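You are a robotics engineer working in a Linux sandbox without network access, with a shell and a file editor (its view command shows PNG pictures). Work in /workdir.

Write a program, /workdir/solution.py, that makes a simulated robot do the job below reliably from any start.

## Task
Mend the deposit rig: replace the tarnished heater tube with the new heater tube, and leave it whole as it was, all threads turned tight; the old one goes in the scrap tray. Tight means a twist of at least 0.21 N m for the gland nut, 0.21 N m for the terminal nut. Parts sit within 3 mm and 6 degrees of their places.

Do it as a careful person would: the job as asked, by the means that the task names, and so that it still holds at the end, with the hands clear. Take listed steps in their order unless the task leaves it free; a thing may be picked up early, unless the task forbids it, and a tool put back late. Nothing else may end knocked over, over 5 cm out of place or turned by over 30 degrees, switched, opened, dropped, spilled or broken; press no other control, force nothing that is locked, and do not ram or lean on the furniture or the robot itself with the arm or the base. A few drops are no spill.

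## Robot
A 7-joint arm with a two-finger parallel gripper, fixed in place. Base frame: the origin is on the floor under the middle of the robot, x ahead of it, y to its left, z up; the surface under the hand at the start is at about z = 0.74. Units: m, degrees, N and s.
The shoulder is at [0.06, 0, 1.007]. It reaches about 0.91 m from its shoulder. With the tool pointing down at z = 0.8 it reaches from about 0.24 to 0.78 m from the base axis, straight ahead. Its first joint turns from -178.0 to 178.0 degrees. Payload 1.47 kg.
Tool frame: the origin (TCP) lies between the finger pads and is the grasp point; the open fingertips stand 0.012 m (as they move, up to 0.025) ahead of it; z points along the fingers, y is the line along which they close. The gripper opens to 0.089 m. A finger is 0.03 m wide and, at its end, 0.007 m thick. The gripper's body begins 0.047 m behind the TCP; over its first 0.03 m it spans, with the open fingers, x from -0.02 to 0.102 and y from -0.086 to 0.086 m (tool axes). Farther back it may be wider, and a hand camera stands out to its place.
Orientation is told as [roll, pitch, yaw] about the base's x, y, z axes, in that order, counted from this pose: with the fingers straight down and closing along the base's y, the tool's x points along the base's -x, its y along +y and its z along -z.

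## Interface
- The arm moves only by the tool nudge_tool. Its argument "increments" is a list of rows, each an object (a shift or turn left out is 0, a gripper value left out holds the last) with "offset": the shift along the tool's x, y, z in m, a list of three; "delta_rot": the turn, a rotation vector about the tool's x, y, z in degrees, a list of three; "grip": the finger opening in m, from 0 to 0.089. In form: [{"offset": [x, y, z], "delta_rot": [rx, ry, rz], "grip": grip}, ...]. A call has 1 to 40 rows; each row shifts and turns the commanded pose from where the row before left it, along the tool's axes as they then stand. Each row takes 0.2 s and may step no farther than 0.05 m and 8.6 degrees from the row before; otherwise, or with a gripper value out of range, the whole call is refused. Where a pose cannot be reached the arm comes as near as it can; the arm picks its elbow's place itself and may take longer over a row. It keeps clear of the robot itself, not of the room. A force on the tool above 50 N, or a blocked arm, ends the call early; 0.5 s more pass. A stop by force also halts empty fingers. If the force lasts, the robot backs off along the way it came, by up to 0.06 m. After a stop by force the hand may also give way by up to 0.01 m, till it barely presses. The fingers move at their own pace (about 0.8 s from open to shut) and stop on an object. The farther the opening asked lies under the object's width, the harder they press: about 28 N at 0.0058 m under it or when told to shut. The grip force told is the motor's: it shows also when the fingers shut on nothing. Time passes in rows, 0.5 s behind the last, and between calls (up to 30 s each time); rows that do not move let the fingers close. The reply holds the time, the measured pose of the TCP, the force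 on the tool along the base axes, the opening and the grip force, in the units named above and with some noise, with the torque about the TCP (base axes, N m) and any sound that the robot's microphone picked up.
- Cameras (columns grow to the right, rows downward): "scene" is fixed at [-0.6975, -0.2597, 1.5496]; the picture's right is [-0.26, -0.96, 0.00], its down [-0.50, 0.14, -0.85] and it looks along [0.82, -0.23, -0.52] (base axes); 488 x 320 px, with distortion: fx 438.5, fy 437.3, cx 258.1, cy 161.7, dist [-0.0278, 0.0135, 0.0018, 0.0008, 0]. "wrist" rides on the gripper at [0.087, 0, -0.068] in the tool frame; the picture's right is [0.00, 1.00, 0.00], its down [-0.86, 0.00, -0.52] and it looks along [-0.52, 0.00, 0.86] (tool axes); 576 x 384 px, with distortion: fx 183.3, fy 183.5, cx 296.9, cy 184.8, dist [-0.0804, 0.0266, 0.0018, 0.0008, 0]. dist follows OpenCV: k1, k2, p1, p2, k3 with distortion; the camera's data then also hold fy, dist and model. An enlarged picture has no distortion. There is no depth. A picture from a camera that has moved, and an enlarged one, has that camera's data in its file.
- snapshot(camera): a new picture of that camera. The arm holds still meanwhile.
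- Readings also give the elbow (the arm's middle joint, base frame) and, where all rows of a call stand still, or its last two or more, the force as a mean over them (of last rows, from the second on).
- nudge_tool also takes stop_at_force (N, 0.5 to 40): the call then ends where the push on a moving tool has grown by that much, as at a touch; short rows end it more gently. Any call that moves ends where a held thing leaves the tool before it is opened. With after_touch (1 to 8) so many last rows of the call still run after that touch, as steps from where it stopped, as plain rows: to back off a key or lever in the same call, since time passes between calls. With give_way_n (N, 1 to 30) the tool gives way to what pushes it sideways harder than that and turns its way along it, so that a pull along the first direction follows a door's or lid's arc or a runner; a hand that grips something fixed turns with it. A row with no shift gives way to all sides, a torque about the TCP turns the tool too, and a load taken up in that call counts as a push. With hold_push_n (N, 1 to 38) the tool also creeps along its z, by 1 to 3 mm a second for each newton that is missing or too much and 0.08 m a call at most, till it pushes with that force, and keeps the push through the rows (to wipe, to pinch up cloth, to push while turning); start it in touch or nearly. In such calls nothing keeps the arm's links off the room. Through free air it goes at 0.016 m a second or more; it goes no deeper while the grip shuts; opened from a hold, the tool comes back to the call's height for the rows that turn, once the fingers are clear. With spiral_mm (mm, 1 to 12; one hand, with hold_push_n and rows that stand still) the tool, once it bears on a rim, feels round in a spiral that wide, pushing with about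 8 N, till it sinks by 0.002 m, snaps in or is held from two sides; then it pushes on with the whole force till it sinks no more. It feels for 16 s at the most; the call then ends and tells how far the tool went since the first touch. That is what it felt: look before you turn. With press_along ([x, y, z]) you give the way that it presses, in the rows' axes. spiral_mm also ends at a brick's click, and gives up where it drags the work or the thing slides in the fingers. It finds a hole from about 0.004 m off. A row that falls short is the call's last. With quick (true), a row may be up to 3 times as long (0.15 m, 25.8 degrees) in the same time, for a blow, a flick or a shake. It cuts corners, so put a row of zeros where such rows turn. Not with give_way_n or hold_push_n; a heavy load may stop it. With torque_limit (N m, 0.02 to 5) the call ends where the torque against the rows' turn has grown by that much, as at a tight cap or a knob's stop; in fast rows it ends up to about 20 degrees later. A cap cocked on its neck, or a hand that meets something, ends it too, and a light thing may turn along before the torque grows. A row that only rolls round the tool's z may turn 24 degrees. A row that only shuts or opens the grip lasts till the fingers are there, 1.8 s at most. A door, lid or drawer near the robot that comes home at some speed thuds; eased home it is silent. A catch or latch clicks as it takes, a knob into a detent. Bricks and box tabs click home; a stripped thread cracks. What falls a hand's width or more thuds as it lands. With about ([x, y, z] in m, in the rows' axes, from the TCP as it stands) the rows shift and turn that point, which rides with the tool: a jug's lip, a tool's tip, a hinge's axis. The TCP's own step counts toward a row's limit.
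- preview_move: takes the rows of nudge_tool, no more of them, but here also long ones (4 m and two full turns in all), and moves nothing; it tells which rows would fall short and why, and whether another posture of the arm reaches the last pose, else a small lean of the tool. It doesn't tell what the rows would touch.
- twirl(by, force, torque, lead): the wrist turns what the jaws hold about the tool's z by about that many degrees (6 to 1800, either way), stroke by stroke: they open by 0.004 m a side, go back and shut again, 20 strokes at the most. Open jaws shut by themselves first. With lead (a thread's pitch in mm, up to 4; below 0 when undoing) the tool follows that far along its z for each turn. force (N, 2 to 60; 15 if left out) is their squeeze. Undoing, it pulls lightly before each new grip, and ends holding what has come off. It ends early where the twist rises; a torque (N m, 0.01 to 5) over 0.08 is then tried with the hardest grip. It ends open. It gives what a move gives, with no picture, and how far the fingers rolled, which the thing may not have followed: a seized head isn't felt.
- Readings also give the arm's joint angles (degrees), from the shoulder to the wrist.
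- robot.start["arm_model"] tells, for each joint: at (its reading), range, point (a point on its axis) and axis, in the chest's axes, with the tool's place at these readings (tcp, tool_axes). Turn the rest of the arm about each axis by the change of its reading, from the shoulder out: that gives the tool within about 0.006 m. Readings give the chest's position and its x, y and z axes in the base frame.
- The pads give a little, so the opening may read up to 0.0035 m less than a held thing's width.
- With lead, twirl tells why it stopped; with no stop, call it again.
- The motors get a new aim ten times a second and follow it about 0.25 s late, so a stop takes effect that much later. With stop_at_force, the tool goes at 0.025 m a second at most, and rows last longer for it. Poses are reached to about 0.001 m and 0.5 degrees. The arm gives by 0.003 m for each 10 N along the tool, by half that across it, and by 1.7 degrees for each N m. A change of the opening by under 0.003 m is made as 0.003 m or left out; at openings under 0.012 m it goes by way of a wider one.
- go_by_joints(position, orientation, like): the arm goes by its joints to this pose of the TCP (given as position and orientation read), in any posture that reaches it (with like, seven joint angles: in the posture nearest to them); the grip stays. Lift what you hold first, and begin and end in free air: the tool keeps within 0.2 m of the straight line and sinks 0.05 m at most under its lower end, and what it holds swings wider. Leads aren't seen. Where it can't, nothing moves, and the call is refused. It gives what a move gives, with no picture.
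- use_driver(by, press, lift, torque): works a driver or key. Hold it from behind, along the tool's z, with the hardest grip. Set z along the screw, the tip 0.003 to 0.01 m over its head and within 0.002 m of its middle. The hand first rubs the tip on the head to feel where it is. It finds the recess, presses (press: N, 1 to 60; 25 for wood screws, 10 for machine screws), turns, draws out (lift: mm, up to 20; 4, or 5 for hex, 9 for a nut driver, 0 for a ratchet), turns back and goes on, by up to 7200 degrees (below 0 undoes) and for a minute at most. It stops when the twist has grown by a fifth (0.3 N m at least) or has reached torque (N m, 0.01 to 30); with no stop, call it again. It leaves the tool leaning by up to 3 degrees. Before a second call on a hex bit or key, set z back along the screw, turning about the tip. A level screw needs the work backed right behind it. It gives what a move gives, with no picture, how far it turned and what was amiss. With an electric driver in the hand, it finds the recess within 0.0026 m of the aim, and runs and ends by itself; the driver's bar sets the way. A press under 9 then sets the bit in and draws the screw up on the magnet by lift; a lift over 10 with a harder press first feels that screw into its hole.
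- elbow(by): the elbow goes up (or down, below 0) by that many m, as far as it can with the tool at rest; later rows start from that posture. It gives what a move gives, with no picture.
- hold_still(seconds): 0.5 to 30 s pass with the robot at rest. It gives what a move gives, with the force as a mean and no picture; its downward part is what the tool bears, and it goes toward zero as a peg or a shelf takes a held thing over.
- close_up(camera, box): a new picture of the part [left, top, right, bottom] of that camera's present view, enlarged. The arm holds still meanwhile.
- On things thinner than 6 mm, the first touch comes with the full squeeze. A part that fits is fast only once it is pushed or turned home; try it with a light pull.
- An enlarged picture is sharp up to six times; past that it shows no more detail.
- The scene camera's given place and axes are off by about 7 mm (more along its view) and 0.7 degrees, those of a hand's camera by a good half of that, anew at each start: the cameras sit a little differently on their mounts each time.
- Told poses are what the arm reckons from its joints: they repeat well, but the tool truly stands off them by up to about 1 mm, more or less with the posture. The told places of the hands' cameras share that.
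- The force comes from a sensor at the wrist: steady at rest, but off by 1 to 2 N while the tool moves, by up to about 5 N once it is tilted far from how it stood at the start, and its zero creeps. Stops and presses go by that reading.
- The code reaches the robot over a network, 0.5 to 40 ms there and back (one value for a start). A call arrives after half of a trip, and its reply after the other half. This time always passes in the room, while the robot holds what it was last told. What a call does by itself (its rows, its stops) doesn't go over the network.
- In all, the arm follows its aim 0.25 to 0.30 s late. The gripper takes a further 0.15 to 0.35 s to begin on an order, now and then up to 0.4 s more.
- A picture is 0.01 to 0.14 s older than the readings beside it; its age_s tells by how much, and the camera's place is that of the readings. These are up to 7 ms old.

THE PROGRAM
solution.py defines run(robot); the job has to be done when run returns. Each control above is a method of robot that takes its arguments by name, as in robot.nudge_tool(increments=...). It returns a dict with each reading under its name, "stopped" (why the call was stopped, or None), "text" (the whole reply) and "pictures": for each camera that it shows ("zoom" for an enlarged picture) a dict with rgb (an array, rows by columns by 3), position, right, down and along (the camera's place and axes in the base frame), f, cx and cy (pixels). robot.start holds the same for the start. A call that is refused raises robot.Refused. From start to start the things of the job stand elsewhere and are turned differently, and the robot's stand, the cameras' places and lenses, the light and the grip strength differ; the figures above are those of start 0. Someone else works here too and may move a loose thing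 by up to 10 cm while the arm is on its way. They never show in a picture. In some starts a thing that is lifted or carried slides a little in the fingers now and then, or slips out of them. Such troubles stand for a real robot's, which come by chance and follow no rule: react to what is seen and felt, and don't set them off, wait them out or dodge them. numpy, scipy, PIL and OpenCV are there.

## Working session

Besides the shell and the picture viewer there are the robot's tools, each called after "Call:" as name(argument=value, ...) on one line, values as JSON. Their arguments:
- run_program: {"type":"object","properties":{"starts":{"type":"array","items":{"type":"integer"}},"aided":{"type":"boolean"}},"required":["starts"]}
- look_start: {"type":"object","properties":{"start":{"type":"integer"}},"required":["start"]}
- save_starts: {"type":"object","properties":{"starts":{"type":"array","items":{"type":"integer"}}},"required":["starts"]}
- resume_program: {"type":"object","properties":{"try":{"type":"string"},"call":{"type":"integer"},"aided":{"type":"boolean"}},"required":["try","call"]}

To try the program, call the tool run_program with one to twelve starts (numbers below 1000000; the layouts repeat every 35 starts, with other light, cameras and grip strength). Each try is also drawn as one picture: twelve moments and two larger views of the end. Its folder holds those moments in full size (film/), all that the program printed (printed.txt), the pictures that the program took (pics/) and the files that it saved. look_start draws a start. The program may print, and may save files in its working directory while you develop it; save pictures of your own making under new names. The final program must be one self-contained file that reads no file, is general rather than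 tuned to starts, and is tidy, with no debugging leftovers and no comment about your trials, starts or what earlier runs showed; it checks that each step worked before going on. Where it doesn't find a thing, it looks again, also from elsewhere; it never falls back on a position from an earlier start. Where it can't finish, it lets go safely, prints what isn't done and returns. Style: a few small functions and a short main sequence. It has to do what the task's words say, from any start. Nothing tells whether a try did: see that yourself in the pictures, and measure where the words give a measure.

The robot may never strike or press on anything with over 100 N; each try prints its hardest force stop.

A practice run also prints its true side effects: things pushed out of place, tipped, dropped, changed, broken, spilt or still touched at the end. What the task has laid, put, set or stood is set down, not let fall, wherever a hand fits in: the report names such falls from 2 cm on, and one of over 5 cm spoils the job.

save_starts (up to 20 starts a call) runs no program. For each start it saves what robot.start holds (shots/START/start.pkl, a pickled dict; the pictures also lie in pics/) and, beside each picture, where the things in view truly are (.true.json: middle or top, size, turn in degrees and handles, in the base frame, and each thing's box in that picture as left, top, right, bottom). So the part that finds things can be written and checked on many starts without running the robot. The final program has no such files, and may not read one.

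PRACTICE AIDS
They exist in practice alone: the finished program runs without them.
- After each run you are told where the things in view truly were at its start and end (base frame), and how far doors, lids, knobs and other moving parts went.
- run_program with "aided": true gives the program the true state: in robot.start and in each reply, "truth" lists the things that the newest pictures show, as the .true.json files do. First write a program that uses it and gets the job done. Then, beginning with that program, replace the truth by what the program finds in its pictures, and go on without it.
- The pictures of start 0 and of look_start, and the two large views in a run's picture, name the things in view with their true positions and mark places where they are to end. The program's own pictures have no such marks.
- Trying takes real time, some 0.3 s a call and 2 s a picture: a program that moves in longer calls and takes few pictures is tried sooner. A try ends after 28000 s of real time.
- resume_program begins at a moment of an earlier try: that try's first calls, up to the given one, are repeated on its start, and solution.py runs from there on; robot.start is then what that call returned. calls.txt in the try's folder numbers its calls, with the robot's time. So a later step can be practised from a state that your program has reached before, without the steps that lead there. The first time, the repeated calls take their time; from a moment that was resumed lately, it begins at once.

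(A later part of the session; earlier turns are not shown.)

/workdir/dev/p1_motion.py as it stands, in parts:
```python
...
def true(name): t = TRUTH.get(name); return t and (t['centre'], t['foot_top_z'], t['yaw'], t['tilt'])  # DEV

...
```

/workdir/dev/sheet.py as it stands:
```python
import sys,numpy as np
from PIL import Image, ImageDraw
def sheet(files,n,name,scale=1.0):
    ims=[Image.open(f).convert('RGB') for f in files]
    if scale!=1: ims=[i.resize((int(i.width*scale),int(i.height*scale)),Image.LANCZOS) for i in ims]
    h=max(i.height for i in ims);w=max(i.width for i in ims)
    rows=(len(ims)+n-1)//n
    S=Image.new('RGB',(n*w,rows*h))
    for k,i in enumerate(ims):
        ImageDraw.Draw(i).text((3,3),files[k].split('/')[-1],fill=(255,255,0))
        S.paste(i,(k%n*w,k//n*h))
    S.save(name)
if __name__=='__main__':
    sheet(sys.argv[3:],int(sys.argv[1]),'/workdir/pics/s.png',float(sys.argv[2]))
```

```bash
cd /workdir && python3 - <<'E'
import pickle, numpy as np
from PIL import Image, ImageDraw
S=pickle.load(open('data/s3_rig.pkl','rb'))+pickle.load(open('data/s3_parts.pkl','rb'))
print(len(S),[ (s['tag']) for s in S])
ims=[]
seen={}
for s in S:
    seen[s['tag']]=seen.get(s['tag'],0)+1
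    if seen[s['tag']]<=2:
        im=Image.fromarray(s['pic']['rgb']).resize((384,256)); ImageDraw.Draw(im).text((3,3),s['tag']+' '+str(np.round(s['p'],3)),fill=(255,255,0)); ims.append(im)
n=5
W=Image.new('RGB',(384*n,256*((len(ims)+n-1)//n)))
for k,i in enumerate(ims): W.paste(i,(k%n*384,k//n*256))
W.save('pics/s.png')
print(S[-1]['truth'])
E
cat runs/021_start3/solution.py | tail -40; cat shots/3/pics/*wrist*.true.json | head -80
```

```text
39 ['rig', 'rigwide', 'rig', 'rigwide', 'rig', 'rigwide', 'rig', 'rigwide', 'rig', 'rigwide', 'rig', 'rigwide', 'side', 'sidewide', 'side', 'sidewide', 'neck', 'neck', 'neck', 'stud', 'stud', 'stud', 'tube', 'tubewide', 'tube', 'tubewide', 'tube', 'tubewide', 'studside', 'neckside', 'tubeside', 'bush', 'bush', 'gland', 'gland', 'nut', 'nut', 'bar', 'bar']
{'new heater tube': {'name': 'new heater tube', 'centre': [0.536, 0.196, 0.824], 'size': [0.006, 0.006, 0.161], 'yaw': -72.0, 'tilt': 0, 'foot_top_z': [0.744, 0.905]}, 'insulator bush': {'name': 'insulator bush', 'centre': [0.461, 0.089, 0.748], 'size': [0.015, 0.015, 0.017], 'yaw': -1.0, 'tilt': 0, 'foot_top_z': [0.74, 0.757]}, 'bus bar': {'name': 'bus bar', 'centre': [0.461, -0.201, 0.745], 'size': [0.134, 0.022, 0.01], 'yaw': 0.0, 'tilt': 0, 'foot_top_z': [0.74, 0.75]}, 'gland nut': {'name': 'gland nut', 'centre': [0.46, 0.02, 0.753], 'size': [0.03, 0.03, 0.025], 'yaw': 1.0, 'tilt': 0, 'foot_top_z': [0.74, 0.765]}, 'terminal nut': {'name': 'terminal nut', 'centre': [0.481, -0.061, 0.748], 'size': [0.028, 0.028, 0.017], 'yaw': 0.0, 'tilt': 0, 'foot_top_z': [0.74, 0.757]}, 'tarnished heater tube': {'name': 'tarnished heater tube', 'centre': [0.653, -0.188, 0.747], 'size': [0.006, 0.006, 0.161], 'yaw': 0.0, 'tilt': 90, 'foot_top_z': [0.743, 0.751]}, 'tray': {'name': 'tray', 'top':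 [0.65, -0.18, 0.744], 'size': [0.214, 0.094], 'yaw': -90.0}, 'scrap tray': {'name': 'scrap tray', 'centre': [0.65, -0.18, 0.751], 'size': [0.22, 0.1, 0.022], 'yaw': -90.0, 'tilt': 0, 'foot_top_z': [0.74, 0.762]}, 'heater tube holder': {'name': 'heater tube holder', 'centre': [0.529, 0.219, 0.762], 'size': [0.096, 0.06, 0.044], 'yaw': -72.0, 'tilt': 0, 'foot_top_z': [0.74, 0.784]}, 'leaflet': {'name': 'leaflet', 'centre': [0.957, 0.095, 0.873], 'size': [0.42, 0.193, 0.265], 'yaw': -103.0, 'tilt': 0, 'foot_top_z': [0.74, 1.005]}}
def brief(t): return (t['name'],t['centre'],t['yaw'],t['tilt'],t['foot_top_z'])
SHOTS=[]
def shot(a, tag, pt, size):
    """close-up of a ball of that radius round pt"""
    a.note(a.robot.hold_still(seconds=0.5),'hold',keep=True)
    w0=a.robot.start['pictures'].get('wrist') or a.lens
    cam=dict(w0); M=a.M
    cam['position']=a.m+M@[0.087,0,-0.068]; cam['right']=M@[0,1,0]; cam['down']=M@[-0.857,0,-0.516]; cam['along']=M@[-0.516,0,0.857]
    u,v=project(cam,[pt])[0]; half=max(32,cam['f']*size/((np.array(pt)-cam['position'])@cam['along'])); hx=half*1.5
    u=min(max(u,hx),576-hx); v=min(max(v,half),384-half)
    r=a.robot.close_up(camera='wrist', box=[int(u-hx),int(v-half),int(u+hx),int(v+half)])
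    for t in r.get('truth', []) or []: a.truth[t['name']] = t
    SHOTS.append(dict(tag=tag,pic=r['pictures']['zoom'],p=a.m,R=a.M,truth=dict(a.truth)))
    pickle.dump(SHOTS,open('shots.pkl','wb'))
def run(robot):
    a = Arm(robot); a.lens=robot.snapshot(camera='wrist')['pictures']['wrist']
    g = np.array([0.61,0.07,0.865]); t = np.array([0.665,0.07,0.908])
    a.go([0.6,-0.05,1.0],pose(180),grip=0.06)
    for tag,pt,h in (('neck',g,0.96),('stud',t,0.96),('tube',np.array([0.536,0.196,0.9]),0.96)):
        for yaw in (100,180,260):
            a.go([pt[0],pt[1],h],pose(yaw)); shot(a,tag,pt,0.02)
            if tag=='tube': shot(a,'tubewide',pt-[0,0,0.06],0.07)
    a.go([0.6,0.07,1.0],pose(180)); a.go([0.6,0.07,1.0],pose(80))
    for tag,pt in (('studside',t),('neckside',g)):
        R=lean(-125,60)
        a.go(pt-R[:,2]*0.05+[0,0,0.015],R)
        shot(a,tag,pt,0.02)
    a.go(a.p+[0,0,0.12])
    pt=np.array([0.536,0.196,0.85]); R=lean(-135,60)
    a.go(pt-R[:,2]*0.09+[0,0,0.12],R)
    a.go(pt-R[:,2]*0.09+[0,0,0.015],R)
    shot(a,'tubeside',pt,0.07)
    a.go(a.p+[0,0,0.12])
    for tag,pt,sz in (('bush',[0.461,0.089,0.75],0.02),('gland',[0.46,0.02,0.753],0.025),('nut',[0.481,-0.061,0.75],0.025),('bar',[0.461,-0.201,0.75],0.06)):
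        a.go([pt[0],pt[1],0.97],pose(260))
        for yaw in (260,100):
            a.go([pt[0],pt[1],0.97],pose(180))
            a.go([pt[0],pt[1],0.97],pose(yaw))
            a.go([pt[0],pt[1],0.81],pose(yaw)); shot(a,tag,pt,sz)
            a.go([pt[0],pt[1],0.97],pose(yaw))
{"time_s": 0.0, "things": [{"name": "new heater tube", "centre": [0.536, 0.196, 0.824], "size": [0.006, 0.006, 0.161], "yaw": -72.0, "tilt": 0, "foot_top_z": [0.744, 0.905], "box": [450, 171, 492, 198]}, {"name": "bus bar", "centre": [0.665, 0.07, 0.895], "size": [0.134, 0.022, 0.01], "yaw": 0.0, "tilt": 0, "foot_top_z": [0.89, 0.9], "box": [403, 214, 429, 254]}, {"name": "gland nut", "centre": [0.61, 0.07, 0.867], "size": [0.03, 0.03, 0.025], "yaw": 0.0, "tilt": 0, "foot_top_z": [0.855, 0.88], "box": [408, 205, 425, 220]}, {"name": "terminal nut", "centre": [0.665, 0.07, 0.908], "size": [0.028, 0.028, 0.017], "yaw": 0.0, "tilt": 0, "foot_top_z": [0.9, 0.917], "box": [411, 234, 426, 246]}, {"name": "tray", "top": [0.65, -0.18, 0.744], "size": [0.214, 0.094], "yaw": -90.0}]}
```

View /workdir/pics/s.png

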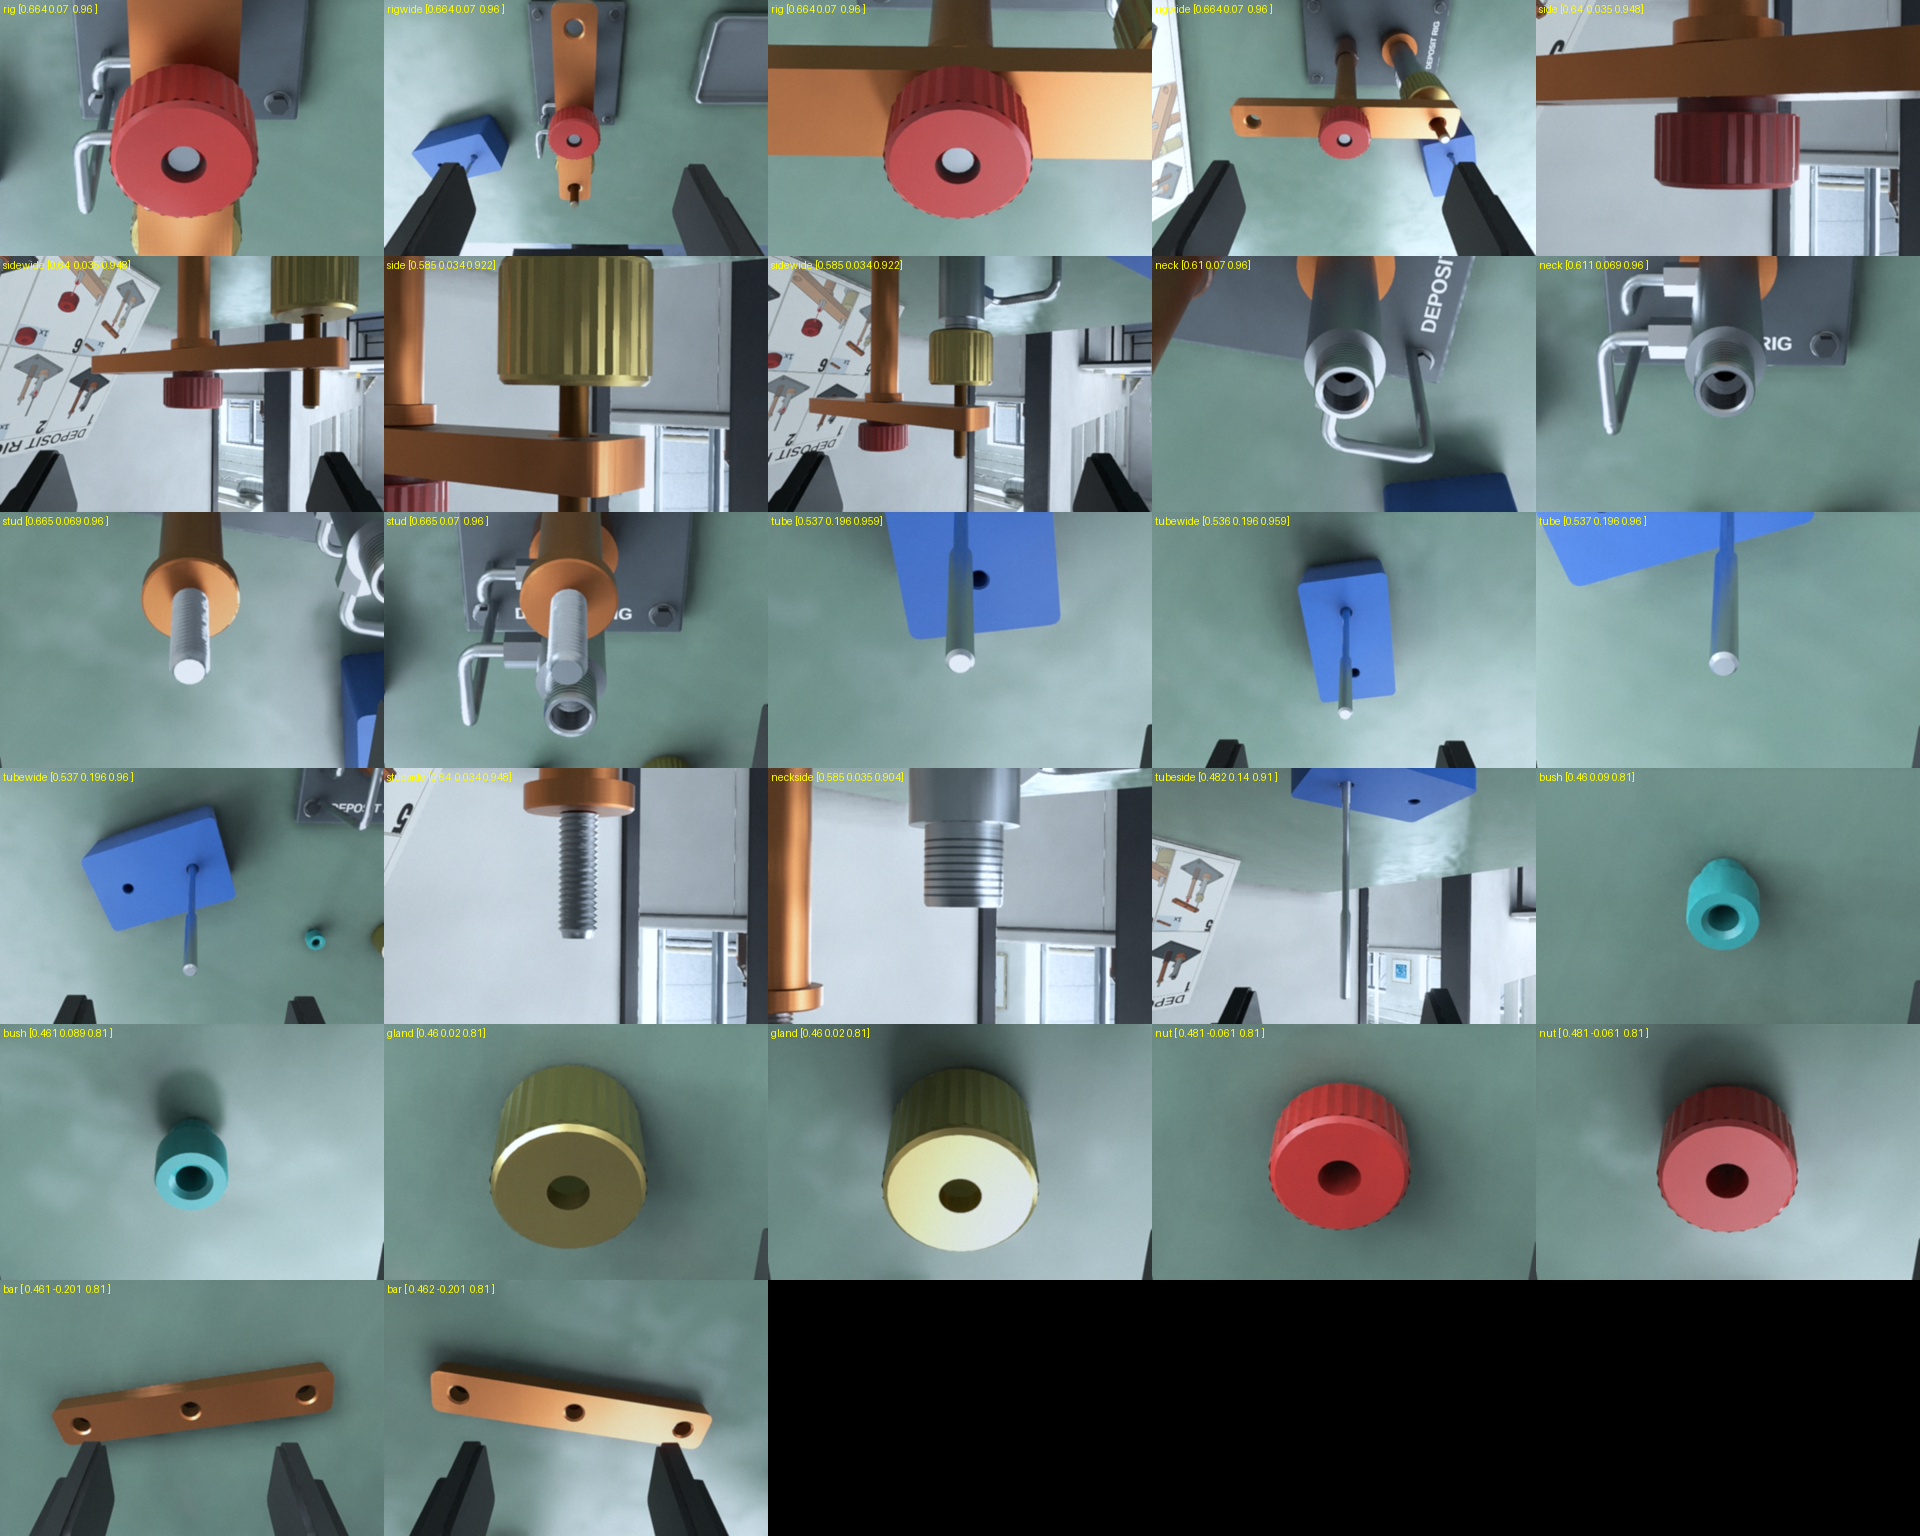

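```bash
cd /workdir && python3 dev/sheet.py 5 0.8 $(for i in $(seq 0 19); do ls shots/$i/pics/*scene.png; done); python3 - <<'E'
import json,glob,numpy as np
for i in range(20):
    T={}
    for f in glob.glob(f'/workdir/shots/{i}/pics/*.true.json'):
        for t in json.load(open(f))['things']: T[t['name']]=t
    b=T['bus bar']; g=np.array(T['gland nut']['centre'][:2]); p=np.array(T['terminal nut']['centre'][:2])
    u=(p-g)/np.linalg.norm(p-g); v=np.array([-u[1],u[0]])
    def f(n):
        if n not in T: return None
        d=np.array(T[n]['centre'][:2])-g
        return (round(d@u,3),round(d@v,3),round((T[n]['yaw']-np.degrees(np.arctan2(u[1],u[0]))+90)%180-90))
    print(i,g,round(np.degrees(np.arctan2(u[1],u[0]))),'r',round(np.hypot(g[0]-.06,g[1]),3),'bear',round(np.degrees(np.arctan2(g[1],g[0]-.06))),'holder',f('heater tube holder'),'tube',f('new heater tube'),'tray',f('scrap tray'),'leaf',f('leaflet'),[k for k in T if k not in ('bus bar','gland nut','terminal nut','heater tube holder','new heater tube','scrap tray','leaflet','tray')])
E
```

```text
0 [ 0.37 -0.51] -90 r 0.597 bear -59 holder None tube (np.float64(0.041), np.float64(0.139), 86) tray (np.float64(0.04), np.float64(-0.25), -90) leaf None []
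1 [0.346 0.516] 45 r 0.59 bear 61 holder None tube (np.float64(-0.009), np.float64(0.11), 81) tray None leaf None ['tarnished heater tube']
2 [ 0.51 -0.33] 0 r 0.558 bear -36 holder None tube (np.float64(0.185), np.float64(0.064), -68) tray None leaf None []
3 [0.61 0.07] 0 r 0.554 bear 7 holder None tube (np.float64(-0.074), np.float64(0.126), -72) tray None leaf None []
4 [0.61 0.07] 0 r 0.554 bear 7 holder None tube (np.float64(0.06), np.float64(0.206), -67) tray None leaf None []
5 [0.382 0.481] 45 r 0.579 bear 56 holder None tube (np.float64(-0.06), np.float64(0.134), -86) tray None leaf None ['tarnished heater tube']
6 [ 0.481 -0.382] -45 r 0.568 bear -42 holder None tube (np.float64(0.045), np.float64(0.178), 68) tray None leaf None []
7 [0.51 0.27] 0 r 0.525 bear 31 holder None tube (np.float64(-0.08), np.float64(0.197), 68) tray None leaf None []
8 [0.488 0.445] 45 r 0.617 bear 46 holder None tube (np.float64(-0.089), np.float64(0.098), 78) tray None leaf None ['tarnished heater tube']
9 [ 0.51 -0.13] 0 r 0.468 bear -16 holder None tube (np.float64(0.166), np.float64(0.187), -57) tray None leaf None []
10 [ 0.481 -0.453] -45 r 0.618 bear -47 holder None tube (np.float64(-0.07), np.float64(0.131), -67) tray None leaf None ['tarnished heater tube']
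11 [ 0.56 -0.28] 0 r 0.573 bear -29 holder (np.float64(0.046), np.float64(0.17), -61) tube (np.float64(0.058), np.float64(0.149), -61) tray None leaf None []
12 [0.51 0.37] 0 r 0.583 bear 39 holder None tube (np.float64(-0.045), np.float64(0.201), 88) tray (np.float64(0.04), np.float64(-0.25), -90) leaf None ['tarnished heater tube']
13 [0.453 0.481] 46 r 0.621 bear 51 holder None tube (np.float64(-0.064), np.float64(0.13), -78) tray None leaf None []
14 [ 0.41  -0.453] -45 r 0.572 bear -52 holder None tube (np.float64(0.103), np.float64(0.134), -86) tray None leaf None ['tarnished heater tube']
15 [0.56 0.02] 0 r 0.5 bear 2 holder None tube (np.float64(0.19), np.float64(0.073), -51) tray None leaf None []
16 [ 0.51 -0.23] 0 r 0.505 bear -27 holder (np.float64(0.055), np.float64(0.15), -73) tube (np.float64(0.062), np.float64(0.127), -73) tray None leaf None []
17 [ 0.41  -0.382] -45 r 0.518 bear -48 holder (np.float64(0.049), np.float64(0.216), 51) tube (np.float64(0.035), np.float64(0.197), 51) tray None leaf None ['tarnished heater tube']
18 [0.56 0.02] 0 r 0.5 bear 2 holder None tube (np.float64(0.083), np.float64(0.212), 86) tray None leaf None []
19 [ 0.56 -0.28] 0 r 0.573 bear -29 holder None tube (np.float64(0.092), np.float64(0.119), -77) tray None leaf None ['tarnished heater tube']
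```

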